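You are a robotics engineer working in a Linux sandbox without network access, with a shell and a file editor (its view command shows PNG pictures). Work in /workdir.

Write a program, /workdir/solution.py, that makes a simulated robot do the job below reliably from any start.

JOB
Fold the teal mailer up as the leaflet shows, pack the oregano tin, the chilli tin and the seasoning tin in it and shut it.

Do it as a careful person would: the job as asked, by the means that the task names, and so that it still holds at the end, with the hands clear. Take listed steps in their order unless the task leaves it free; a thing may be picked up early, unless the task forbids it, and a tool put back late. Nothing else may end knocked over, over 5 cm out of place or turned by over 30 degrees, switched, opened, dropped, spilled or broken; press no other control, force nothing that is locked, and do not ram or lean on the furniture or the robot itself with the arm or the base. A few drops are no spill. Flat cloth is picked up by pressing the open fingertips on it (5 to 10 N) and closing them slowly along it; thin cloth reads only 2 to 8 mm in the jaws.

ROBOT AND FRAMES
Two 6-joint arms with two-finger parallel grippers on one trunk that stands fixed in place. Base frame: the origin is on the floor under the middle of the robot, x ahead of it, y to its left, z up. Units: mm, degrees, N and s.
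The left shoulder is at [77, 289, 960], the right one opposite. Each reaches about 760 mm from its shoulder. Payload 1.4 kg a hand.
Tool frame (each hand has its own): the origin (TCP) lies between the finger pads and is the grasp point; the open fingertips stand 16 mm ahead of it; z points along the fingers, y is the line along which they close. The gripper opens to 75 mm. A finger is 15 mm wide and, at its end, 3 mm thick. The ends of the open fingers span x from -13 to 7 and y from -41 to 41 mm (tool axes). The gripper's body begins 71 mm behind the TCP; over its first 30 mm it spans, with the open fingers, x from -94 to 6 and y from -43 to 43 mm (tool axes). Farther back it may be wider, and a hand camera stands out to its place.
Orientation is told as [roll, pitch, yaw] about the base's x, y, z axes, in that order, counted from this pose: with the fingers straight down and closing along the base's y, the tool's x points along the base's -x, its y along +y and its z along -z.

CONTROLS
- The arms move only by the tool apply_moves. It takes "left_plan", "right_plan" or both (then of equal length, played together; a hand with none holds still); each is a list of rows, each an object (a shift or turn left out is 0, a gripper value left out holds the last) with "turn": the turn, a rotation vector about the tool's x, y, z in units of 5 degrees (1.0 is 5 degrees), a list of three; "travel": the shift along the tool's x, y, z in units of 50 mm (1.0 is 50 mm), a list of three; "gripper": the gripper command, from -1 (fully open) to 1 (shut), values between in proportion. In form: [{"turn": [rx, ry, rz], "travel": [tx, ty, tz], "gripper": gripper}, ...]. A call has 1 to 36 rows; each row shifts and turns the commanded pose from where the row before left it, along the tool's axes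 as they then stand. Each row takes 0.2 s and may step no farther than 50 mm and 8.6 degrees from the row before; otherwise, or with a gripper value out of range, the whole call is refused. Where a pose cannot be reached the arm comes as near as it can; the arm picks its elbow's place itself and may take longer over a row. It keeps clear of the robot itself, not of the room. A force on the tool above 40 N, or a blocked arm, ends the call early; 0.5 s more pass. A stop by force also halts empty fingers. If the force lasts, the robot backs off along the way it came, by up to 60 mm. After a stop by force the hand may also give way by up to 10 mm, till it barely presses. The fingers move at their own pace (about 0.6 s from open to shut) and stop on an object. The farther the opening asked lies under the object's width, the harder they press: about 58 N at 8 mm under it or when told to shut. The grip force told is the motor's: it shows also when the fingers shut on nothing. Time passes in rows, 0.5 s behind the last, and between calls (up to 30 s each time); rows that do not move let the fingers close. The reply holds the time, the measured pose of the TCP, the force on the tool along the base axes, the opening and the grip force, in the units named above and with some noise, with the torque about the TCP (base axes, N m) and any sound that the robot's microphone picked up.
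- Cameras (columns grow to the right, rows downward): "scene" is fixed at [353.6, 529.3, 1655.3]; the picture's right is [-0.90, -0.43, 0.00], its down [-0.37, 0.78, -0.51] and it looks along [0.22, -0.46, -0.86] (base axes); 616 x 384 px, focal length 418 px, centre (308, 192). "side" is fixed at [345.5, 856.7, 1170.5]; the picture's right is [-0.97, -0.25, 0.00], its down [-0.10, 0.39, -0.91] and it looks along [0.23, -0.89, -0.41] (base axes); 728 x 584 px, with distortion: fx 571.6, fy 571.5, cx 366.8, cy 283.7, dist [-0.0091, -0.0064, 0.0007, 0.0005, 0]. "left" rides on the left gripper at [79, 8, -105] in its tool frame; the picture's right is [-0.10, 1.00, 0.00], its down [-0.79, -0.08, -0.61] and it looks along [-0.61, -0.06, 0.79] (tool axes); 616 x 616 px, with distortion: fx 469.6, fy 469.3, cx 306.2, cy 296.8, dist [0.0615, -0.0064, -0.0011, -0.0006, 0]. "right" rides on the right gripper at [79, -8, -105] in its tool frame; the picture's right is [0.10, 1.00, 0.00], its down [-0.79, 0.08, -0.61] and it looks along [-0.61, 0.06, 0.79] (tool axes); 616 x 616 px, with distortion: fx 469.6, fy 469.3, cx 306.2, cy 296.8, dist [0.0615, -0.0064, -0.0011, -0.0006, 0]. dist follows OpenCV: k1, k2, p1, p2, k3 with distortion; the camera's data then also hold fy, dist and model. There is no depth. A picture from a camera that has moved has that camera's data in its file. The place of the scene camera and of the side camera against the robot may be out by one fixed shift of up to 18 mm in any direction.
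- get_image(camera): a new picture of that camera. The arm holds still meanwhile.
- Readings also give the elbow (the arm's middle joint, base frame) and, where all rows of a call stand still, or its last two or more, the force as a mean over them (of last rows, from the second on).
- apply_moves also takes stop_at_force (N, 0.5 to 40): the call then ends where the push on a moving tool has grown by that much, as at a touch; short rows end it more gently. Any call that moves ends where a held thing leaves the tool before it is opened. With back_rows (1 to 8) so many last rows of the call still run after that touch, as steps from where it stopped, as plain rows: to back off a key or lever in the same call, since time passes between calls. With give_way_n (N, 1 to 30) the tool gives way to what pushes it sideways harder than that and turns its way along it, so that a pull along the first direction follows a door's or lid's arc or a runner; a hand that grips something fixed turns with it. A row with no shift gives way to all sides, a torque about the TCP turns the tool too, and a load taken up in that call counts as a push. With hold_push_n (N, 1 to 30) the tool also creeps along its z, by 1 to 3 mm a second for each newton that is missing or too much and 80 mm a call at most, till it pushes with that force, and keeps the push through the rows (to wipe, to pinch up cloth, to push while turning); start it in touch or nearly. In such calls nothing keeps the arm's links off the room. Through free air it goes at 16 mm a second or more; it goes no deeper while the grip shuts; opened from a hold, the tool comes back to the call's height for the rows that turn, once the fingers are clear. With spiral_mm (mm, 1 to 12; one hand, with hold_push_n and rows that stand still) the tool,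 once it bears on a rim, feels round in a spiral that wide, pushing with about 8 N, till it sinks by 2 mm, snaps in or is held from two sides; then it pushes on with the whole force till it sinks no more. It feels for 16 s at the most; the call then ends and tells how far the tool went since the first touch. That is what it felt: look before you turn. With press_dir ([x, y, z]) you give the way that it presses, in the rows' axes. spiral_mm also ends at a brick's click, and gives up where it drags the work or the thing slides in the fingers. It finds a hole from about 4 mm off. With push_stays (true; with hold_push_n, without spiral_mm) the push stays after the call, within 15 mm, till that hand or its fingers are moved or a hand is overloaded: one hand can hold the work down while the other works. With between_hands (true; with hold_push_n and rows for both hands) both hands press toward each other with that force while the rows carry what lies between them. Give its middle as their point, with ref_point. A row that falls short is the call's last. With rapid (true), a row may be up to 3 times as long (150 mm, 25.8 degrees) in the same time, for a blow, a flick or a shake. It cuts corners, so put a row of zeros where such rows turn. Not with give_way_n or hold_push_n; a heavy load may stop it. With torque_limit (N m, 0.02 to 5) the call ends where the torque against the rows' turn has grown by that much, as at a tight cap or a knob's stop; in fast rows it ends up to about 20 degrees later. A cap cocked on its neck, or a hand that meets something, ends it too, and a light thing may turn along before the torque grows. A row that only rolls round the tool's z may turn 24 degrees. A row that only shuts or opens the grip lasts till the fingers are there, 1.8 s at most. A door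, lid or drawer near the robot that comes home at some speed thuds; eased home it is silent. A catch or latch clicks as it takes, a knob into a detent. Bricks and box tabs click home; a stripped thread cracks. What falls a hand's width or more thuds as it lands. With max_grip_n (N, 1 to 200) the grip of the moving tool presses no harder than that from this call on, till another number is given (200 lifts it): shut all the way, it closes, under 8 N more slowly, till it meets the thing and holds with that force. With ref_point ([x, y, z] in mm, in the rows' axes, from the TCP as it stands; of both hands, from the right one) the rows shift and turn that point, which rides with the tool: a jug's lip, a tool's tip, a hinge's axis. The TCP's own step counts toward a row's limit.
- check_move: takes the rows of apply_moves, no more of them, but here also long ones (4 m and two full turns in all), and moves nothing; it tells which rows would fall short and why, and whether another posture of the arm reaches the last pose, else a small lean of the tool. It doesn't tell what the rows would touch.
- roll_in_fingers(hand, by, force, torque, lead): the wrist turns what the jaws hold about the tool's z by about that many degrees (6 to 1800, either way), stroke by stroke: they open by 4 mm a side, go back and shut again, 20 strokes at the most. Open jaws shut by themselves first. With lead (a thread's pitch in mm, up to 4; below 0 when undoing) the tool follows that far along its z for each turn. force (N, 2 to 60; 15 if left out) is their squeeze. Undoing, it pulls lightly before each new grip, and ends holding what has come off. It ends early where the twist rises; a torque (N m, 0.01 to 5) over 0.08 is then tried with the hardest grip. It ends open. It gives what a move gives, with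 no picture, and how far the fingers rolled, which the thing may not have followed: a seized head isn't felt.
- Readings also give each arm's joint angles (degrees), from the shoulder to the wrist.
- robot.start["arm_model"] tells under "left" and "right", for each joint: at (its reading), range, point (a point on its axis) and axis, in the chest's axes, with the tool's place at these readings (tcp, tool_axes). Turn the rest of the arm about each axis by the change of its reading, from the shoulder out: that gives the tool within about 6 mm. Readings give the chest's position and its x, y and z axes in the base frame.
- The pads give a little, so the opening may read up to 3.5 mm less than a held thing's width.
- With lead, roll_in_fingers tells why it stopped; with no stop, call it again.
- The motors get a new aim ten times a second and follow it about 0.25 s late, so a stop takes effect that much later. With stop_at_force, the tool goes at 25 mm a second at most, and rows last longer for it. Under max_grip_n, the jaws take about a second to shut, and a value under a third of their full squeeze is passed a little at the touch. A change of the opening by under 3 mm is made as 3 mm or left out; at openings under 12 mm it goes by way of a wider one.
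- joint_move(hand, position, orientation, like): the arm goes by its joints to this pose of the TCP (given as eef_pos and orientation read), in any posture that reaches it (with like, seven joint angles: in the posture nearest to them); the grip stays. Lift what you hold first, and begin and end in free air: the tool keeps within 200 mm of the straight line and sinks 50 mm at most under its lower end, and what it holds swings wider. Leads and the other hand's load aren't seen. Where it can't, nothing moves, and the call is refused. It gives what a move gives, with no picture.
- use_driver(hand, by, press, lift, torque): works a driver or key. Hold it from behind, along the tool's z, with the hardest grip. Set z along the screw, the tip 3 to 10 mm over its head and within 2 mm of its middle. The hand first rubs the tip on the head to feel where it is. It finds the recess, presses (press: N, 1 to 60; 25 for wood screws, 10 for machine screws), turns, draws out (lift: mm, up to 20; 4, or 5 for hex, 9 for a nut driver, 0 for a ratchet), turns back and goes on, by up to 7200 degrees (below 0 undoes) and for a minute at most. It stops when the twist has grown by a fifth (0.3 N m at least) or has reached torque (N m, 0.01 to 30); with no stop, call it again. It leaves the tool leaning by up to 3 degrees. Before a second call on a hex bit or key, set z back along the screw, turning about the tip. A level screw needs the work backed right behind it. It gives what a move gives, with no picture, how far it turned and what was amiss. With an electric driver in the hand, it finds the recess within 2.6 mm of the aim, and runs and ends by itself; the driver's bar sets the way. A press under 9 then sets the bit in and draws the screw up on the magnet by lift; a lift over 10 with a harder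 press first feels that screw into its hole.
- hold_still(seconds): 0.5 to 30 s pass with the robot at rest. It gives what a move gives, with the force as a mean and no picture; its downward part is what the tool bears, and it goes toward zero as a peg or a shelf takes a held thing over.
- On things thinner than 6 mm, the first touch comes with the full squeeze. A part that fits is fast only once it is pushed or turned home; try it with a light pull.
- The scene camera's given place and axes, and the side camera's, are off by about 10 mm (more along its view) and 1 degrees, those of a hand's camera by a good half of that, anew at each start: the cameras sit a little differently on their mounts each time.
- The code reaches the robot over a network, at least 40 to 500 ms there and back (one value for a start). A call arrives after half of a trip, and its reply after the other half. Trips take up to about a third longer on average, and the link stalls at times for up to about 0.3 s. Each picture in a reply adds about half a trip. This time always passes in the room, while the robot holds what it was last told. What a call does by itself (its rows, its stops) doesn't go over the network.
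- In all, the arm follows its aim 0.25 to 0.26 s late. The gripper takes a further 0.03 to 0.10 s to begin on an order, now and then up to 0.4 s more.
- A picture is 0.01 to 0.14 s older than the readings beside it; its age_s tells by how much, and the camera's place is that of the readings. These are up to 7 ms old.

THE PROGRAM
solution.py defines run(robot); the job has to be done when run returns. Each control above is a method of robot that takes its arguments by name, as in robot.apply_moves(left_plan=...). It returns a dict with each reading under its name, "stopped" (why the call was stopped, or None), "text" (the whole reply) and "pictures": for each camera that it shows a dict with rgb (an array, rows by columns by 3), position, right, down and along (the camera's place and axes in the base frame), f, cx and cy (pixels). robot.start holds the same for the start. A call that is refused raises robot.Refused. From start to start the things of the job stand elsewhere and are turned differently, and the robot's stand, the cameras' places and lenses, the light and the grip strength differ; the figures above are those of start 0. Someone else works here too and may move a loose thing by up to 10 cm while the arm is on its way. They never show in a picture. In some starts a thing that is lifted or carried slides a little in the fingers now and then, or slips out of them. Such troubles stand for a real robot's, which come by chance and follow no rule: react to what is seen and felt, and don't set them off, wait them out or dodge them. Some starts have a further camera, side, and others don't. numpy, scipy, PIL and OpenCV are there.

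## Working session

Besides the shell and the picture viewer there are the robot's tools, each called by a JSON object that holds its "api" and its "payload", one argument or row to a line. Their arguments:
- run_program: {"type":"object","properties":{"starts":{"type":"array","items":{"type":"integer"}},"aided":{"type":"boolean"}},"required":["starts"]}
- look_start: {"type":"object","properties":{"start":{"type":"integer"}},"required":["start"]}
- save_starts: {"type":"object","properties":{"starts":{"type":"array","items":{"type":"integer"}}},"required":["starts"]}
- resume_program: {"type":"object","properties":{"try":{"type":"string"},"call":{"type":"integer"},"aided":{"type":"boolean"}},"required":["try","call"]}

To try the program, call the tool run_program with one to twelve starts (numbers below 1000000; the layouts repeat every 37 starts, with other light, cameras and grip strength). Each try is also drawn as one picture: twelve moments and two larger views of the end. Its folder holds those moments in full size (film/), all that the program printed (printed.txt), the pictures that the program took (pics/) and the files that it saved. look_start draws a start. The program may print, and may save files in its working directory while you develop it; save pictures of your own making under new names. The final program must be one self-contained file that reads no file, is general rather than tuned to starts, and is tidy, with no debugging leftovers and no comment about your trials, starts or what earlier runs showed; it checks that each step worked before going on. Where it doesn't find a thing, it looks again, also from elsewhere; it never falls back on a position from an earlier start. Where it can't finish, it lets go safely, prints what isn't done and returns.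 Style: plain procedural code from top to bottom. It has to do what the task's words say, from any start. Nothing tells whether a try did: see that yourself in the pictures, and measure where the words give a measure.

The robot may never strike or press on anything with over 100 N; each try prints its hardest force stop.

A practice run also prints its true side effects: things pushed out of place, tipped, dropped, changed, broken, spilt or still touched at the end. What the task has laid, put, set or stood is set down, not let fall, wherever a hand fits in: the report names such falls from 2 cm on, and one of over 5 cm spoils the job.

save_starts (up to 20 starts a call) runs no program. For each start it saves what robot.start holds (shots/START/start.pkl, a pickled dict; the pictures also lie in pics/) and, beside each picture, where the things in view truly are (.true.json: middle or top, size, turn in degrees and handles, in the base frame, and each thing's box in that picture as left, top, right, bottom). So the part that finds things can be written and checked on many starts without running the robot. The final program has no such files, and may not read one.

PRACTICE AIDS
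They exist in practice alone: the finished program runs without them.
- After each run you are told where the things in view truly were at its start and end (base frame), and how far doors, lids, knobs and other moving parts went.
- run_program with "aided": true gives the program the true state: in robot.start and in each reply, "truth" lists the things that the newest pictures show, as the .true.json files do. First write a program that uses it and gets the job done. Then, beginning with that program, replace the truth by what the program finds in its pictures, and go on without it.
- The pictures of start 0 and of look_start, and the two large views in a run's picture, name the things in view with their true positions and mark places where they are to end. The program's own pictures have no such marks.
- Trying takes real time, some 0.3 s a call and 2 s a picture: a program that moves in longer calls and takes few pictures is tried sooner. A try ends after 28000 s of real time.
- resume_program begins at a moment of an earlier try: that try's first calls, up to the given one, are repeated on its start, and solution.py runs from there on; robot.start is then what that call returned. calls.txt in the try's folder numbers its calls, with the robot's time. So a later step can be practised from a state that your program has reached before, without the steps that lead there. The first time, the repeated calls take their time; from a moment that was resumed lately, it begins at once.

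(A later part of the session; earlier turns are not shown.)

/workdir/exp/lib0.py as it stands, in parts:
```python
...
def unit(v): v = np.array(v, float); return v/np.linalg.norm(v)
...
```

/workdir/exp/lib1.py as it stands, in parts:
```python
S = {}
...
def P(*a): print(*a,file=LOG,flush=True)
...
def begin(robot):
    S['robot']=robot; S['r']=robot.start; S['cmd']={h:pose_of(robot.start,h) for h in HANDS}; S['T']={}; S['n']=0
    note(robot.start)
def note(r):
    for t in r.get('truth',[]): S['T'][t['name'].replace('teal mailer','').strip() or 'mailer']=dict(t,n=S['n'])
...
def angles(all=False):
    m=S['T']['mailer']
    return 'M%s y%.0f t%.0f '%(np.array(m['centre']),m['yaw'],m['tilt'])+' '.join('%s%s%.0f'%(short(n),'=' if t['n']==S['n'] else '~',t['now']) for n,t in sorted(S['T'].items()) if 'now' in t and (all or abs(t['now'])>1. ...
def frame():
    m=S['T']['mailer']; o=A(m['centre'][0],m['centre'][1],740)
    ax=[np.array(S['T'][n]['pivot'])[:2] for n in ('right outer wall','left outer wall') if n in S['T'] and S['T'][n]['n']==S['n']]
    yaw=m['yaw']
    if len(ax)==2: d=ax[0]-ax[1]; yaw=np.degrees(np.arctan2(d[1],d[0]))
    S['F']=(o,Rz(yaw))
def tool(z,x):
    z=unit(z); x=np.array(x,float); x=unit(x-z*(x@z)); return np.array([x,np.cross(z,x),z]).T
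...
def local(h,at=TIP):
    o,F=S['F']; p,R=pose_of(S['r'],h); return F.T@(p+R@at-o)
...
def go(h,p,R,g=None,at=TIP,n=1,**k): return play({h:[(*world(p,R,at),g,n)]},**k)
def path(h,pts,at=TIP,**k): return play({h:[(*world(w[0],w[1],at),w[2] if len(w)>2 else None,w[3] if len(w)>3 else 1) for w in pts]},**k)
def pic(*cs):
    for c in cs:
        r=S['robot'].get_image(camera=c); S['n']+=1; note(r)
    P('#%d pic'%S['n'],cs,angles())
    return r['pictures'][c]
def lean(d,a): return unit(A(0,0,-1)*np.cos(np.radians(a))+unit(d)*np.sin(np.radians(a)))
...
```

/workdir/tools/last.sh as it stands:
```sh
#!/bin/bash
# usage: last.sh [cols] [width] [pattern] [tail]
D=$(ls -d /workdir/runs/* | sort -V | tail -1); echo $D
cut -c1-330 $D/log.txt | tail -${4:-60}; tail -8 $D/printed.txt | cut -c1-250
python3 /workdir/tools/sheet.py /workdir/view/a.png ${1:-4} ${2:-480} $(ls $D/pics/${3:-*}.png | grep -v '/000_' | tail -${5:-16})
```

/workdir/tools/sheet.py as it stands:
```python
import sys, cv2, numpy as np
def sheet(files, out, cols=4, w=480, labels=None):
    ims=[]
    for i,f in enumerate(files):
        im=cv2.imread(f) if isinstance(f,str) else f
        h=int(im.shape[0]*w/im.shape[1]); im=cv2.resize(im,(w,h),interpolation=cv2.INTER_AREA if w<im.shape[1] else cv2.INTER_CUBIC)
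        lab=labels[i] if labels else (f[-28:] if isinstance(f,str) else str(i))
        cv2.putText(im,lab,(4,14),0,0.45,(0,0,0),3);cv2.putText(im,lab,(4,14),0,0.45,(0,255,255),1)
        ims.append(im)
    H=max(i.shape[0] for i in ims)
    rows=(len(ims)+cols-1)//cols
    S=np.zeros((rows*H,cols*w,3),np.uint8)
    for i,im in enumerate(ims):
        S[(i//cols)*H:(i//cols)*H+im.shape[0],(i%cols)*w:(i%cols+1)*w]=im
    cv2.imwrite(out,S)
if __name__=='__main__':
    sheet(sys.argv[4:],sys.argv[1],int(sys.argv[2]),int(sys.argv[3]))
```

View /workdir/view/a.png

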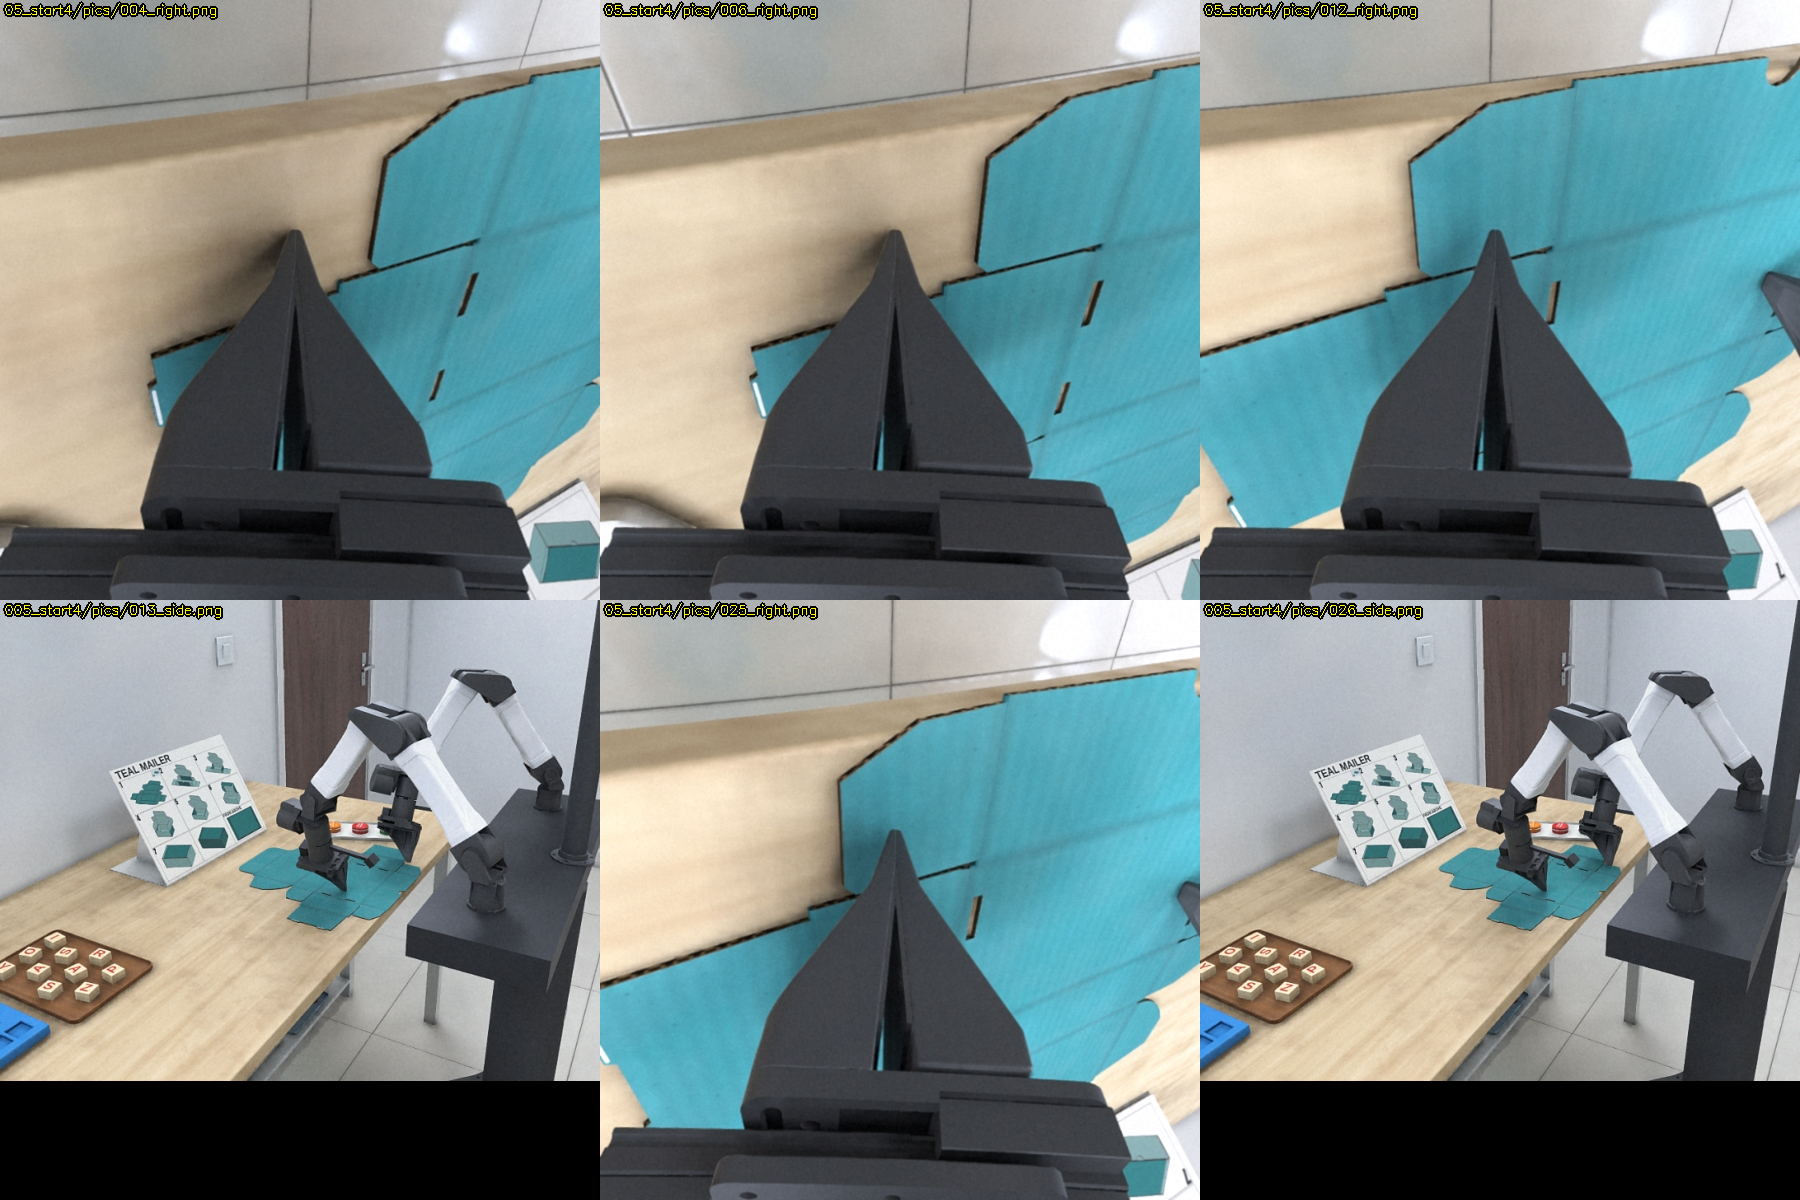

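```bash
cd /workdir; cat > exp/e3.py <<'EOF'
def pry(h,edge,out,R,gap=8,pre=10):
    edge=np.array(edge,float); out=unit(out)
    path(h,[(edge+out*gap+Z*30,R,1),(edge+out*gap+Z*10,R),(edge+out*gap-Z*4,R,1,4)],tag='down')
    z0=local(h)[2]
    path(h,[(edge+out*gap+Z*(z0-3),R),(edge-out*pre+Z*(z0-3),R,1,4),(edge-out*pre+Z*(z0+4),R,1,7)],tag='edge')
    return z0
def run(robot):
    begin(robot); frame()
    RL=tool(lean(X,20),-Y)
    path('left',[((-60,0,60),RL,1),((-60,0,-18),RL)],tag='hold')
    RR=tool(lean(-X,12),-Y)
    go('right',(165,-85,60),RR,1)
    z0=pry('right',(150,-85,0),X,RR); pic('right')
    def arc(a,r,y=-85,x0=95): return (x0+r*np.cos(np.radians(a)),y,z0+1.5+r*np.sin(np.radians(a)))
    for a,r in ((10,45),(20,44),(30,42),(45,38)): go('right',arc(a,r),RR,step=4,tag='a%d'%a)
    pic('right','side')
    for amax in (60,90,120,150):
        path('right',[(arc(a,38),RR) for a in range(45,amax+1,15)],step=10,tag='fold%d'%amax)
        path('right',[(arc(a,38),RR) for a in range(amax,14,-15)],step=10,tag='back')
    pic('right','side')
    r=robot.hold_still(seconds=20); S['n']+=1; note(r); P(angles())
EOF
cat exp/lib0.py exp/lib1.py exp/e3.py > solution.py
```

```text
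(no output)
```

{"api": "run_program", "payload": {
  "starts": [4],
  "aided": true
}}

```text
start 4: the program ran to its end; ended at 58 s after 22 calls; force stops 0; side effects: gift is still touched; picture: runs/006_start4/film.png
truly, at the start (base frame, mm): teal mailer middle [411.0, 109.0, 741.0], turned -91.0 degrees; oregano tin middle [463.0, -213.0, 753.0], turned -61.0 degrees; teal mailer inside top [415.0, 109.0, 743.0], turned -91.0 degrees; chilli tin middle [535.0, -185.0, 753.0], turned -78.0 degrees; seasoning tin middle [608.0, -156.0, 753.0], turned -64.0 degrees; teal mailer front wall middle [321.0, 110.0, 741.0], turned to 0.0 degrees (shut 90.0, open 0.0); teal mailer right front ear middle [321.0, -11.0, 741.0], turned to -0.0 degrees (shut 90.0, open 0.0); teal mailer right outer wall middle [410.0, -21.0, 741.0], turned to -0.0 degrees (shut 90.0, open 0.0); teal mailer right inner wall middle [409.0, -90.0, 741.0], turned to 0.0 degrees (shut 90.0, open 0.0); teal mailer left front ear middle [324.0, 232.0, 741.0], turned to -0.0 degrees (shut 90.0, open 0.0); teal mailer right wall top middle [409.0, -55.0, 741.0], turned to 0.0 degrees (shut 90.0, open 0.0); narrow packing tray middle [535.0, -185.0, 745.0], turned -68.0 degrees; teal mailer back wall middle [502.0, 108.0, 741.0], turned to -0.0 degrees (shut 90.0, open 0.0); teal mailer left outer wall middle [413.0, 239.0, 741.0], turned to -0.0 degrees (shut 90.0, open 0.0); teal mailer right back ear middle [499.0, -13.0, 741.0], turned to 0.0 degrees (shut 90.0, open 0.0); teal mailer left wall top middle [413.0, 274.0, 741.0], turned to 0.0 degrees (shut 90.0, open 0.0)
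truly, at the end (base frame, mm): teal mailer middle [411.0, 109.0, 741.0], turned -91.0 degrees; oregano tin middle [463.0, -213.0, 753.0], turned -61.0 degrees; teal mailer inside top [415.0, 109.0, 743.0], turned -91.0 degrees; chilli tin middle [535.0, -185.0, 753.0], turned -78.0 degrees; seasoning tin middle [608.0, -156.0, 753.0], turned -64.0 degrees; teal mailer right front ear middle [321.0, -11.0, 741.0], turned to -0.0 degrees (shut 90.0, open 0.0); teal mailer left outer wall middle [413.0, 239.0, 741.0], turned to 0.0 degrees (shut 90.0, open 0.0); teal mailer right outer wall middle [410.0, -21.0, 741.0], turned to -0.0 degrees (shut 90.0, open 0.0); teal mailer right wall top middle [409.0, -56.0, 741.0], turned to 0.0 degrees (shut 90.0, open 0.0); teal mailer left wall top middle [413.0, 274.0, 741.0], turned to -0.0 degrees (shut 90.0, open 0.0); teal mailer right inner wall middle [409.0, -90.0, 741.0], turned to 0.0 degrees (shut 90.0, open 0.0); teal mailer left back ear middle [502.0, 229.0, 741.0], turned to 0.0 degrees (shut 90.0, open 0.0); teal mailer left front ear middle [324.0, 231.0, 741.0], turned to 0.0 degrees (shut 90.0, open 0.0); teal mailer back wall middle [502.0, 108.0, 741.0], turned to -0.0 degrees (shut 90.0, open 0.0); teal mailer front wall middle [321.0, 110.0, 741.0], turned to 0.0 degrees (shut 90.0, open 0.0); teal mailer left inner wall middle [414.0, 308.0, 741.0], turned to -0.0 degrees (shut 90.0, open 0.0)
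truly, parts that move: teal mailer front wall turns from 90 (shut) to 0 (open) degrees: 0 at the start, 0 to 0 on the way, 0 at the end; teal mailer right front ear turns from 90 (shut) to 0 (open) degrees: -0 at the start, -0 to -0 on the way, -0 at the end; teal mailer right outer wall turns from 90 (shut) to 0 (open) degrees: -0 at the start, -0 to -0 on the way, -0 at the end; teal mailer right inner wall turns from 90 (shut) to 0 (open) degrees: 0 at the start, 0 to 0 on the way, 0 at the end; teal mailer left front ear turns from 90 (shut) to 0 (open) degrees: -0 at the start, -0 to -0 on the way, 0 at the end; teal mailer right wall top turns from 90 (shut) to 0 (open) degrees: 0 at the start, 0 to 0 on the way, 0 at the end; teal mailer back wall turns from 90 (shut) to 0 (open) degrees: -0 at the start, -0 to -0 on the way, -0 at the end; teal mailer left outer wall turns from 90 (shut) to 0 (open) degrees: -0 at the start, -0 to -0 on the way, 0 at the end
```

```bash
cd /workdir; tools/last.sh 3 500 '*right'
```

```text
/workdir/runs/006_start4
#1 t3 hold m45 L[-59.3   1.4   1.5] e[ 0.7  1.4 19.5] F[-2.6 -3.7 10.7] w0 | M[411. 109. 741.] y-91 t0  
#2 t6  m52 R[166.1 -83.6  62.3] e[1.1 1.4 2.3] F[0.7 1.3 3. ] w0 | M[411. 109. 741.] y-91 t0  
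#3 t8 down m57 R[158.  -84.8   2.8] e[-0.   0.2  6.8] F[ 1.6 -0.4  4.9] w0 | M[411. 109. 741.] y-91 t0  
#4 t11 edge m60 R[145.9 -86.9   6.1] e[ 5.9 -1.9 -0.8] F[ 2.1 -0.9 -0.4] w0 | M[411. 109. 741.] y-91 t0  
#5 pic ('right',) M[411. 109. 741.] y-91 t0 
#6 t13 a10 m59 R[144.1 -85.9   7.7] e[ 4.8 -0.9 -4.5] F[ 0.5 -0.2 -1.3] w0 | M[411. 109. 741.] y-91 t0  
#7 t14 a20 m58 R[140.2 -85.2  15.1] e[ 3.8 -0.2 -4.3] F[-0.4  0.4 -1.6] w0 | M[411. 109. 741.] y-91 t0  
#8 t16 a30 m56 R[134.8 -84.5  21.1] e[ 3.4  0.5 -4.2] F[ 0.2 -0.9 -0.9] w0 | M[411. 109. 741.] y-91 t0  
#9 t17 a45 m55 R[124.8 -84.2  29. ] e[ 2.9  0.8 -2.2] F[ 0.3  0.1 -1.8] w0 | M[411. 109. 741.] y-91 t0  
#11 pic ('right', 'side') M[411. 109. 741.] y-91 t0 
#12 t20 fold60 m53 R[116.  -83.9  36.2] e[ 2.   1.1 -1. ] F[ 1.  -1.8 -0.9] w0 | M[411. 109. 741.] y-91 t0  
#13 t21 back m53 R[130.8 -84.2  17.4] e[-0.9  0.8  3.3] F[-1.   0.3  1.1] w0 | M[411. 109. 741.] y-91 t0  
#14 t23 fold90 m51 R[ 94.4 -84.4  44.8] e[-0.6  0.6  2.4] F[ 2.7 -2.3  1.2] w0 | M[411. 109. 741.] y-91 t0  
#15 t25 back m51 R[130.5 -83.8  17.8] e[-1.3  1.2  3.7] F[-1.  -0.2  1.9] w0 | M[411. 109. 741.] y-91 t0  
#16 t27 fold120 m50 R[ 75.3 -84.1  39.2] e[-0.7  0.9  1.9] F[ 2.3 -1.7  0. ] w0 | M[411. 109. 741.] y-91 t0  
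#17 t30 back m50 R[129.6 -83.4  17.6] e[-2.1  1.6  3.5] F[-1.3  0.8  1.9] w0 | M[411. 109. 741.] y-91 t0  
#18 t33 fold150 m50 R[ 62.6 -86.4  26. ] e[ 0.5 -1.4  2.6] F[ 2.4 -1.4  0.5] w0 | M[411. 109. 741.] y-91 t0  
#19 t35 back m50 R[129.6 -83.1  17.8] e[-2.1  1.9  3.7] F[-0.4 -0.2  1.7] w0 | M[411. 109. 741.] y-91 t0  
#21 pic ('right', 'side') M[411. 109. 741.] y-91 t0 
M[411. 109. 741.] y-91 t0 
```

View /workdir/view/a.png

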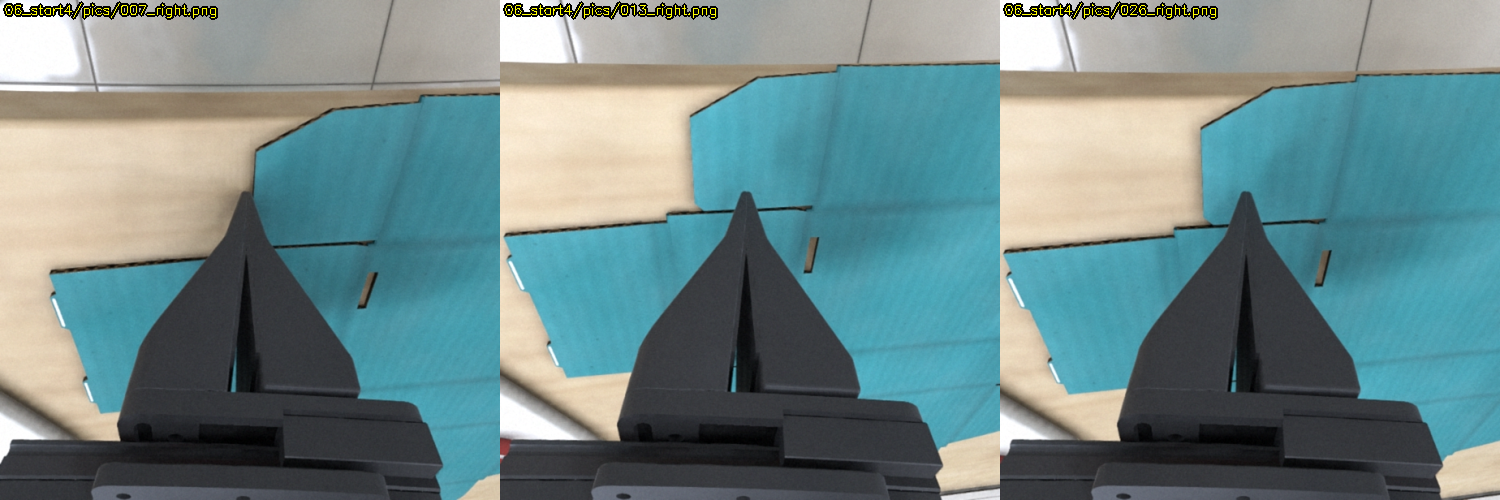

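```bash
cd /workdir; sed -i "s/z0=pry('right',(150,-85,0),X,RR)/z0=pry('right',(142,-85,0),X,RR,gap=6,pre=14)/; s/x0=95/x0=89/; s/((10,45),(20,44),(30,42),(45,38))/((10,40),(20,40),(30,40),(45,38))/" exp/e3.py; cat exp/lib0.py exp/lib1.py exp/e3.py > solution.py
```

```text
(no output)
```

{"api": "run_program", "payload": {
  "starts": [4],
  "aided": true
}}

```text
start 4: the program ran to its end; ended at 58 s after 22 calls; force stops 0; side effects: gift is still touched; picture: runs/007_start4/film.png
truly, at the start (base frame, mm): teal mailer middle [411.0, 109.0, 741.0], turned -91.0 degrees; oregano tin middle [463.0, -213.0, 753.0], turned -61.0 degrees; teal mailer inside top [415.0, 109.0, 743.0], turned -91.0 degrees; chilli tin middle [535.0, -185.0, 753.0], turned -78.0 degrees; seasoning tin middle [608.0, -156.0, 753.0], turned -64.0 degrees; teal mailer front wall middle [321.0, 110.0, 741.0], turned to 0.0 degrees (shut 90.0, open 0.0); teal mailer right front ear middle [321.0, -11.0, 741.0], turned to -0.0 degrees (shut 90.0, open 0.0); teal mailer right outer wall middle [410.0, -21.0, 741.0], turned to -0.0 degrees (shut 90.0, open 0.0); teal mailer right inner wall middle [409.0, -90.0, 741.0], turned to 0.0 degrees (shut 90.0, open 0.0); teal mailer left front ear middle [324.0, 232.0, 741.0], turned to -0.0 degrees (shut 90.0, open 0.0); teal mailer right wall top middle [409.0, -55.0, 741.0], turned to 0.0 degrees (shut 90.0, open 0.0); narrow packing tray middle [535.0, -185.0, 745.0], turned -68.0 degrees; teal mailer back wall middle [502.0, 108.0, 741.0], turned to -0.0 degrees (shut 90.0, open 0.0); teal mailer left outer wall middle [413.0, 239.0, 741.0], turned to -0.0 degrees (shut 90.0, open 0.0); teal mailer right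 back ear middle [499.0, -13.0, 741.0], turned to 0.0 degrees (shut 90.0, open 0.0); teal mailer left wall top middle [413.0, 274.0, 741.0], turned to 0.0 degrees (shut 90.0, open 0.0)
truly, at the end (base frame, mm): teal mailer middle [410.0, 110.0, 741.0], turned -92.0 degrees; oregano tin middle [463.0, -213.0, 753.0], turned -61.0 degrees; teal mailer inside top [414.0, 110.0, 743.0], turned -92.0 degrees; chilli tin middle [535.0, -185.0, 753.0], turned -78.0 degrees; seasoning tin middle [608.0, -156.0, 753.0], turned -64.0 degrees; teal mailer right front ear middle [318.0, -9.0, 742.0], turned to -0.0 degrees (shut 90.0, open 0.0); teal mailer left outer wall middle [415.0, 240.0, 742.0], turned to 0.0 degrees (shut 90.0, open 0.0); teal mailer right outer wall middle [406.0, -20.0, 741.0], turned to -0.0 degrees (shut 90.0, open 0.0); teal mailer right wall top middle [405.0, -55.0, 741.0], turned to -0.0 degrees (shut 90.0, open 0.0); teal mailer left wall top middle [416.0, 274.0, 742.0], turned to -0.0 degrees (shut 90.0, open 0.0); teal mailer right inner wall middle [404.0, -89.0, 741.0], turned to 0.0 degrees (shut 90.0, open 0.0); teal mailer left back ear middle [503.0, 228.0, 742.0], turned to 0.0 degrees (shut 90.0, open 0.0); teal mailer left front ear middle [325.0, 234.0, 742.0], turned to 0.0 degrees (shut 90.0, open 0.0); teal mailer back wall middle [501.0, 107.0, 741.0], turned to -0.0 degrees (shut 90.0, open 0.0); teal mailer front wall middle [320.0, 113.0, 742.0], turned to 0.0 degrees (shut 90.0, open 0.0); teal mailer left inner wall middle [417.0, 309.0, 742.0], turned to -0.0 degrees (shut 90.0, open 0.0)
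truly, parts that move: teal mailer front wall turns from 90 (shut) to 0 (open) degrees: 0 at the start, 0 to 0 on the way, 0 at the end; teal mailer right front ear turns from 90 (shut) to 0 (open) degrees: -0 at the start, -0 to 6.9 on the way, -0 at the end; teal mailer right outer wall turns from 90 (shut) to 0 (open) degrees: -0 at the start, -0 to -0 on the way, -0 at the end; teal mailer right inner wall turns from 90 (shut) to 0 (open) degrees: 0 at the start, 0 to 0 on the way, 0 at the end; teal mailer left front ear turns from 90 (shut) to 0 (open) degrees: -0 at the start, -0 to -0 on the way, 0 at the end; teal mailer right wall top turns from 90 (shut) to 0 (open) degrees: 0 at the start, 0 to 0 on the way, -0 at the end; teal mailer back wall turns from 90 (shut) to 0 (open) degrees: -0 at the start, -0 to -0 on the way, -0 at the end; teal mailer left outer wall turns from 90 (shut) to 0 (open) degrees: -0 at the start, -0 to -0 on the way, 0 at the end
```

```bash
cd /workdir; tools/last.sh 3 500 '*right'
```

```text
/workdir/runs/007_start4
#1 t3 hold m45 L[-59.9   1.6   1.4] e[ 0.1  1.6 19.4] F[-1.3 -1.8 10.9] w0 | M[411. 109. 741.] y-91 t0  
#2 t6  m52 R[166.  -84.   62.4] e[1.  1.  2.4] F[-0.   0.2  2.5] w0 | M[411. 109. 741.] y-91 t0  
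#3 t8 down m57 R[148.2 -83.4   3.4] e[0.2 1.6 7.4] F[-1.6  3.6  3.5] w0 | M[411. 109. 741.] y-91 t0  
#4 t11 edge m59 R[143.  -86.1   4.7] e[15.  -1.1 -2.6] F[ 4.8 -1.5  1. ] w0 | M[411. 110. 741.] y-91 t0  
#5 pic ('right',) M[411. 110. 741.] y-91 t0 
#6 t13 a10 m59 R[143.1 -85.8   5.4] e[14.7 -0.8 -6.4] F[ 2.6 -0.2 -0.5] w0 | M[411. 110. 741.] y-91 t0 rfe=2 
#7 t14 a20 m57 R[141.9 -87.3  10.8] e[15.3 -2.3 -7.7] F[ 2.   0.7 -1.6] w0 | M[411. 110. 741.] y-92 t0 rfe=7 
#8 t16 a30 m56 R[131.  -86.7  21.5] e[ 7.3 -1.7 -3.4] F[-0.1  0.4 -1. ] w0 | M[410. 110. 741.] y-92 t0  
#9 t17 a45 m54 R[120.  -83.9  28.2] e[ 4.1  1.1 -3.5] F[ 0.3  0.3 -1.3] w0 | M[410. 110. 741.] y-92 t0  
#11 pic ('right', 'side') M[410. 110. 741.] y-92 t0 
#12 t20 fold60 m53 R[111.1 -83.2  35.5] e[ 3.1  1.8 -2.2] F[ 1.7 -1.2 -0.6] w0 | M[410. 110. 741.] y-92 t0  
#13 t21 back m53 R[124.5 -84.4  17.5] e[-1.2  0.6  2.9] F[ 2.7 -4.3  2.1] w0 | M[410. 110. 741.] y-92 t0  
#14 t23 fold90 m50 R[ 88.6 -83.7  45.2] e[-0.4  1.3  2.3] F[ 2.8 -1.6  0. ] w0 | M[410. 110. 741.] y-92 t0  
#15 t25 back m50 R[124.8 -83.7  18.2] e[-0.9  1.3  3.6] F[0.2 0.4 1.9] w0 | M[410. 110. 741.] y-92 t0  
#16 t28 fold120 m49 R[ 68.8 -84.6  40.3] e[-1.2  0.4  2.5] F[ 6.3 -5.8  0.6] w0 | M[410. 110. 741.] y-92 t0  
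#17 t30 back m49 R[124.5 -83.5  18.8] e[-1.2  1.5  4.2] F[-0.1  0.1  0.9] w0 | M[410. 110. 741.] y-92 t0  
#18 t33 fold150 m49 R[ 56.5 -86.4  26.1] e[ 0.4 -1.4  2.2] F[ 0.5 -0.8  1.3] w0 | M[410. 110. 741.] y-92 t0  
#19 t36 back m49 R[123.9 -83.   18.6] e[-1.8  2.   3.9] F[-1.7  0.1  1.5] w0 | M[410. 110. 741.] y-92 t0  
#21 pic ('right', 'side') M[410. 110. 741.] y-92 t0 
M[410. 110. 741.] y-92 t0 
```

View /workdir/view/a.png

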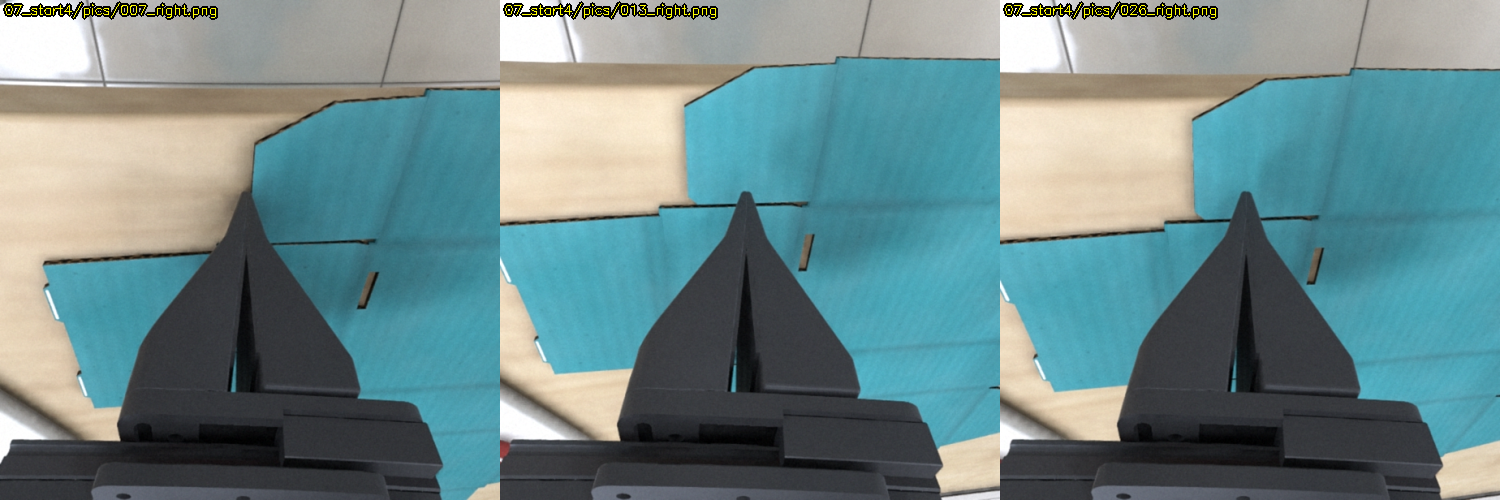

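```bash
cd /workdir; cat > exp/e3.py <<'EOF'
def pry(h,edge,out,R,gap=8,pre=10):
    edge=np.array(edge,float); out=unit(out)
    path(h,[(edge+out*gap+Z*30,R,1),(edge+out*gap+Z*10,R),(edge+out*gap-Z*4,R,1,4)],tag='down')
    z0=local(h)[2]
    path(h,[(edge+out*gap+Z*(z0-3),R),(edge-out*pre+Z*(z0-3),R,1,4),(edge-out*pre+Z*(z0+2),R,1,3)],tag='edge')
    return z0
def run(robot):
    begin(robot); frame()
    RL=tool(lean(X,20),-Y)
    path('left',[((-40,-85,60),RL,1),((-40,-85,-25),RL)],tag='hold')
    RR=tool(lean(-X,12),-Y)
    go('right',(165,-85,60),RR,1)
    z0=pry('right',(142,-85,0),X,RR,6,22); pic('right')
    def arc(a,r,y=-85,x0=88): return (x0+r*np.cos(np.radians(a)),y,z0+3+r*np.sin(np.radians(a)))
    for a,r in ((10,32),(20,32),(30,32),(45,34),(60,36)): go('right',arc(a,r),RR,step=4,tag='a%d'%a)
    pic('right','side')
    path('right',[(arc(60,55),RR),(arc(40,70),RR),(arc(3,70),RR)],step=10,tag='off'); pic('right')
    path('right',[(arc(0,60),RR),(arc(0,38),RR)],step=10,tag='under')
    for amax in (60,90,120,150):
        path('right',[(arc(a,38),RR) for a in range(15,amax+1,15)],step=10,tag='fold%d'%amax)
        path('right',[(arc(a,38),RR) for a in range(amax,14,-15)],step=10,tag='back')
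    pic('right','side')
    r=robot.hold_still(seconds=20); S['n']+=1; note(r); P(angles())
EOF
cat exp/lib0.py exp/lib1.py exp/e3.py > solution.py
```

```text
(no output)
```

{"api": "run_program", "payload": {
  "starts": [4],
  "aided": true
}}

```text
start 4: the program ran to its end; ended at 64 s after 26 calls; force stops 0; side effects: gift front is still touched; picture: runs/008_start4/film.png
truly, at the start (base frame, mm): teal mailer middle [411.0, 109.0, 741.0], turned -91.0 degrees; oregano tin middle [463.0, -213.0, 753.0], turned -61.0 degrees; teal mailer inside top [415.0, 109.0, 743.0], turned -91.0 degrees; chilli tin middle [535.0, -185.0, 753.0], turned -78.0 degrees; seasoning tin middle [608.0, -156.0, 753.0], turned -64.0 degrees; teal mailer front wall middle [321.0, 110.0, 741.0], turned to 0.0 degrees (shut 90.0, open 0.0); teal mailer right front ear middle [321.0, -11.0, 741.0], turned to -0.0 degrees (shut 90.0, open 0.0); teal mailer right outer wall middle [410.0, -21.0, 741.0], turned to -0.0 degrees (shut 90.0, open 0.0); teal mailer right inner wall middle [409.0, -90.0, 741.0], turned to 0.0 degrees (shut 90.0, open 0.0); teal mailer left front ear middle [324.0, 232.0, 741.0], turned to -0.0 degrees (shut 90.0, open 0.0); teal mailer right wall top middle [409.0, -55.0, 741.0], turned to 0.0 degrees (shut 90.0, open 0.0); narrow packing tray middle [535.0, -185.0, 745.0], turned -68.0 degrees; teal mailer back wall middle [502.0, 108.0, 741.0], turned to -0.0 degrees (shut 90.0, open 0.0); teal mailer left outer wall middle [413.0, 239.0, 741.0], turned to -0.0 degrees (shut 90.0, open 0.0); teal mailer right back ear middle [499.0, -13.0, 741.0], turned to 0.0 degrees (shut 90.0, open 0.0); teal mailer left wall top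 middle [413.0, 274.0, 741.0], turned to 0.0 degrees (shut 90.0, open 0.0)
truly, at the end (base frame, mm): teal mailer middle [411.0, 109.0, 742.0], turned -91.0 degrees; oregano tin middle [463.0, -213.0, 753.0], turned -61.0 degrees; teal mailer inside top [415.0, 109.0, 743.0], turned -91.0 degrees; chilli tin middle [535.0, -185.0, 753.0], turned -78.0 degrees; seasoning tin middle [608.0, -156.0, 753.0], turned -64.0 degrees; teal mailer right front ear middle [321.0, 9.0, 767.0], turned to 76.2 degrees (shut 90.0, open 0.0); teal mailer front wall middle [321.0, 110.0, 741.0], turned to -0.0 degrees (shut 90.0, open 0.0); teal mailer left front ear middle [324.0, 231.0, 742.0], turned to 0.0 degrees (shut 90.0, open 0.0); teal mailer right outer wall middle [410.0, -21.0, 742.0], turned to -0.0 degrees (shut 90.0, open 0.0); teal mailer right wall top middle [409.0, -56.0, 742.0], turned to -0.0 degrees (shut 90.0, open 0.0); teal mailer right inner wall middle [409.0, -90.0, 742.0], turned to -0.0 degrees (shut 90.0, open 0.0); teal mailer left outer wall middle [413.0, 239.0, 742.0], turned to 0.0 degrees (shut 90.0, open 0.0); teal mailer left wall top middle [413.0, 274.0, 742.0], turned to -0.0 degrees (shut 90.0, open 0.0); teal mailer right back ear middle [499.0, -13.0, 742.0], turned to -0.0 degrees (shut 90.0, open 0.0); teal mailer left inner wall middle [414.0, 308.0, 742.0], turned to -0.0 degrees (shut 90.0, open 0.0); teal mailer back wall middle [502.0, 108.0, 742.0], turned to -0.0 degrees (shut 90.0, open 0.0)
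truly, parts that move: teal mailer front wall turns from 90 (shut) to 0 (open) degrees: 0 at the start, 0 to 0 on the way, -0 at the end; teal mailer right front ear turns from 90 (shut) to 0 (open) degrees: -0 at the start, -0 to 146.5 on the way, 76.2 at the end; teal mailer right outer wall turns from 90 (shut) to 0 (open) degrees: -0 at the start, -0 to -0 on the way, -0 at the end; teal mailer right inner wall turns from 90 (shut) to 0 (open) degrees: 0 at the start, 0 to 0 on the way, -0 at the end; teal mailer left front ear turns from 90 (shut) to 0 (open) degrees: -0 at the start, -0 to -0 on the way, 0 at the end; teal mailer right wall top turns from 90 (shut) to 0 (open) degrees: 0 at the start, 0 to 0 on the way, -0 at the end; teal mailer back wall turns from 90 (shut) to 0 (open) degrees: -0 at the start, -0 to -0 on the way, -0 at the end; teal mailer left outer wall turns from 90 (shut) to 0 (open) degrees: -0 at the start, -0 to -0 on the way, 0 at the end
```

```bash
cd /workdir; tools/last.sh 4 450 '*right'
```

```text
/workdir/runs/008_start4
#1 t3 hold m51 L[-38.6 -85.    0.4] e[ 1.4  0.  25.4] F[-7.3 -4.4 22.4] w0 | M[411. 109. 742.] y-91 t0  
#2 t6  m52 R[165.9 -83.4  62.4] e[0.9 1.6 2.4] F[ 1.  -1.   3.9] w0 | M[411. 109. 742.] y-91 t0  
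#3 t8 down m57 R[147.3 -84.2   3.1] e[-0.7  0.8  7.1] F[0.9 0.3 5.8] w0 | M[411. 109. 742.] y-91 t0  
#4 t10 edge m59 R[143.9 -84.8   3.3] e[23.9  0.2 -1.7] F[ 5.4 -1.2  3. ] w0 | M[411. 109. 742.] y-91 t0  
#5 pic ('right',) M[411. 109. 742.] y-91 t0 
#6 t12 a10 m58 R[143.9 -84.8   4.6] e[24.4  0.2 -7. ] F[ 0.5  3.2 -3.1] w0 | M[411. 109. 742.] y-91 t0  
#7 t13 a20 m57 R[143.3 -84.5   6.8] e[ 25.2   0.5 -10.2] F[ 3.7  1.  -2.6] w0 | M[411. 109. 742.] y-91 t0 rfe=3 
#8 t15 a30 m56 R[142.8 -84.7  11.8] e[ 27.1   0.3 -10.2] F[ 5.1  0.8 -1.3] w0 | M[411. 109. 742.] y-91 t0 rfe=8 
#9 t16 a45 m54 R[141.3 -84.8  18.7] e[ 29.3   0.2 -11.4] F[ 5.5 -0.4 -1.6] w0 | M[411. 109. 742.] y-91 t0 rfe=16 
#10 t18 a60 m53 R[138.  -84.8  26.8] e[ 32.    0.2 -10.4] F[ 5.2  2.  -0.3] w0 | M[411. 109. 742.] y-91 t0 rfe=25 
#12 pic ('right', 'side') M[411. 109. 742.] y-91 t0 rfe=25
#13 t22 off m50 R[157.5 -84.4  11.8] e[-0.4  0.6  2.1] F[-0.1  0.4  1.6] w0 | M[411. 109. 742.] y-91 t0 rfe=10 
#14 pic ('right',) M[411. 109. 742.] y-91 t0 rfe=10
#15 t24 under m60 R[144.4 -85.    3. ] e[18.4 -0.  -3.1] F[ 8.1 -5.2  2. ] w0 | M[411. 109. 742.] y-91 t0 rfe=5 
#16 t26 fold60 m52 R[134.  -85.2  31.7] e[27.  -0.2 -7.3] F[ 9.9 -2.9  1.2] w0 | M[411. 109. 742.] y-91 t0 rfe=37 
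#17 t27 back m52 R[142.  -84.9  16.4] e[17.3  0.1  0.5] F[3.9 1.8 3.1] w0 | M[411. 109. 742.] y-91 t0 rfe=20 
#18 t29 fold90 m50 R[104.9 -86.3  50.2] e[16.9 -1.3  6.1] F[ 6.6 -3.8  2.8] w0 | M[411. 109. 742.] y-91 t0 rfe=76 
#19 t31 back m50 R[129.5 -87.5  19.3] e[ 4.8 -2.5  3.4] F[ 5.  -5.7  4. ] w0 | M[411. 109. 742.] y-91 t0 rfe=50 
#20 t34 fold120 m49 R[ 74.3 -86.9  40.5] e[ 5.3 -1.9  1.5] F[ 7.4 -6.1  2.1] w0 | M[411. 109. 742.] y-91 t0 rfe=116 
#21 t36 back m49 R[123.2 -84.1  20.1] e[-1.5  0.9  4.3] F[ 0.7 -3.5  2. ] w0 | M[411. 109. 742.] y-91 t0 rfe=59 
#22 t39 fold150 m49 R[ 58.2 -85.3  28.5] e[ 3.1 -0.3  3.5] F[ 3.5 -2.6  1.8] w0 | M[411. 109. 742.] y-91 t0 rfe=146 
#23 t42 back m49 R[123.5 -84.7  18.8] e[-1.2  0.3  2.9] F[ 3.  -3.9  1.4] w0 | M[411. 109. 742.] y-91 t0 rfe=76 
#25 pic ('right', 'side') M[411. 109. 742.] y-91 t0 rfe=76
M[411. 109. 742.] y-91 t0 rfe=76
```

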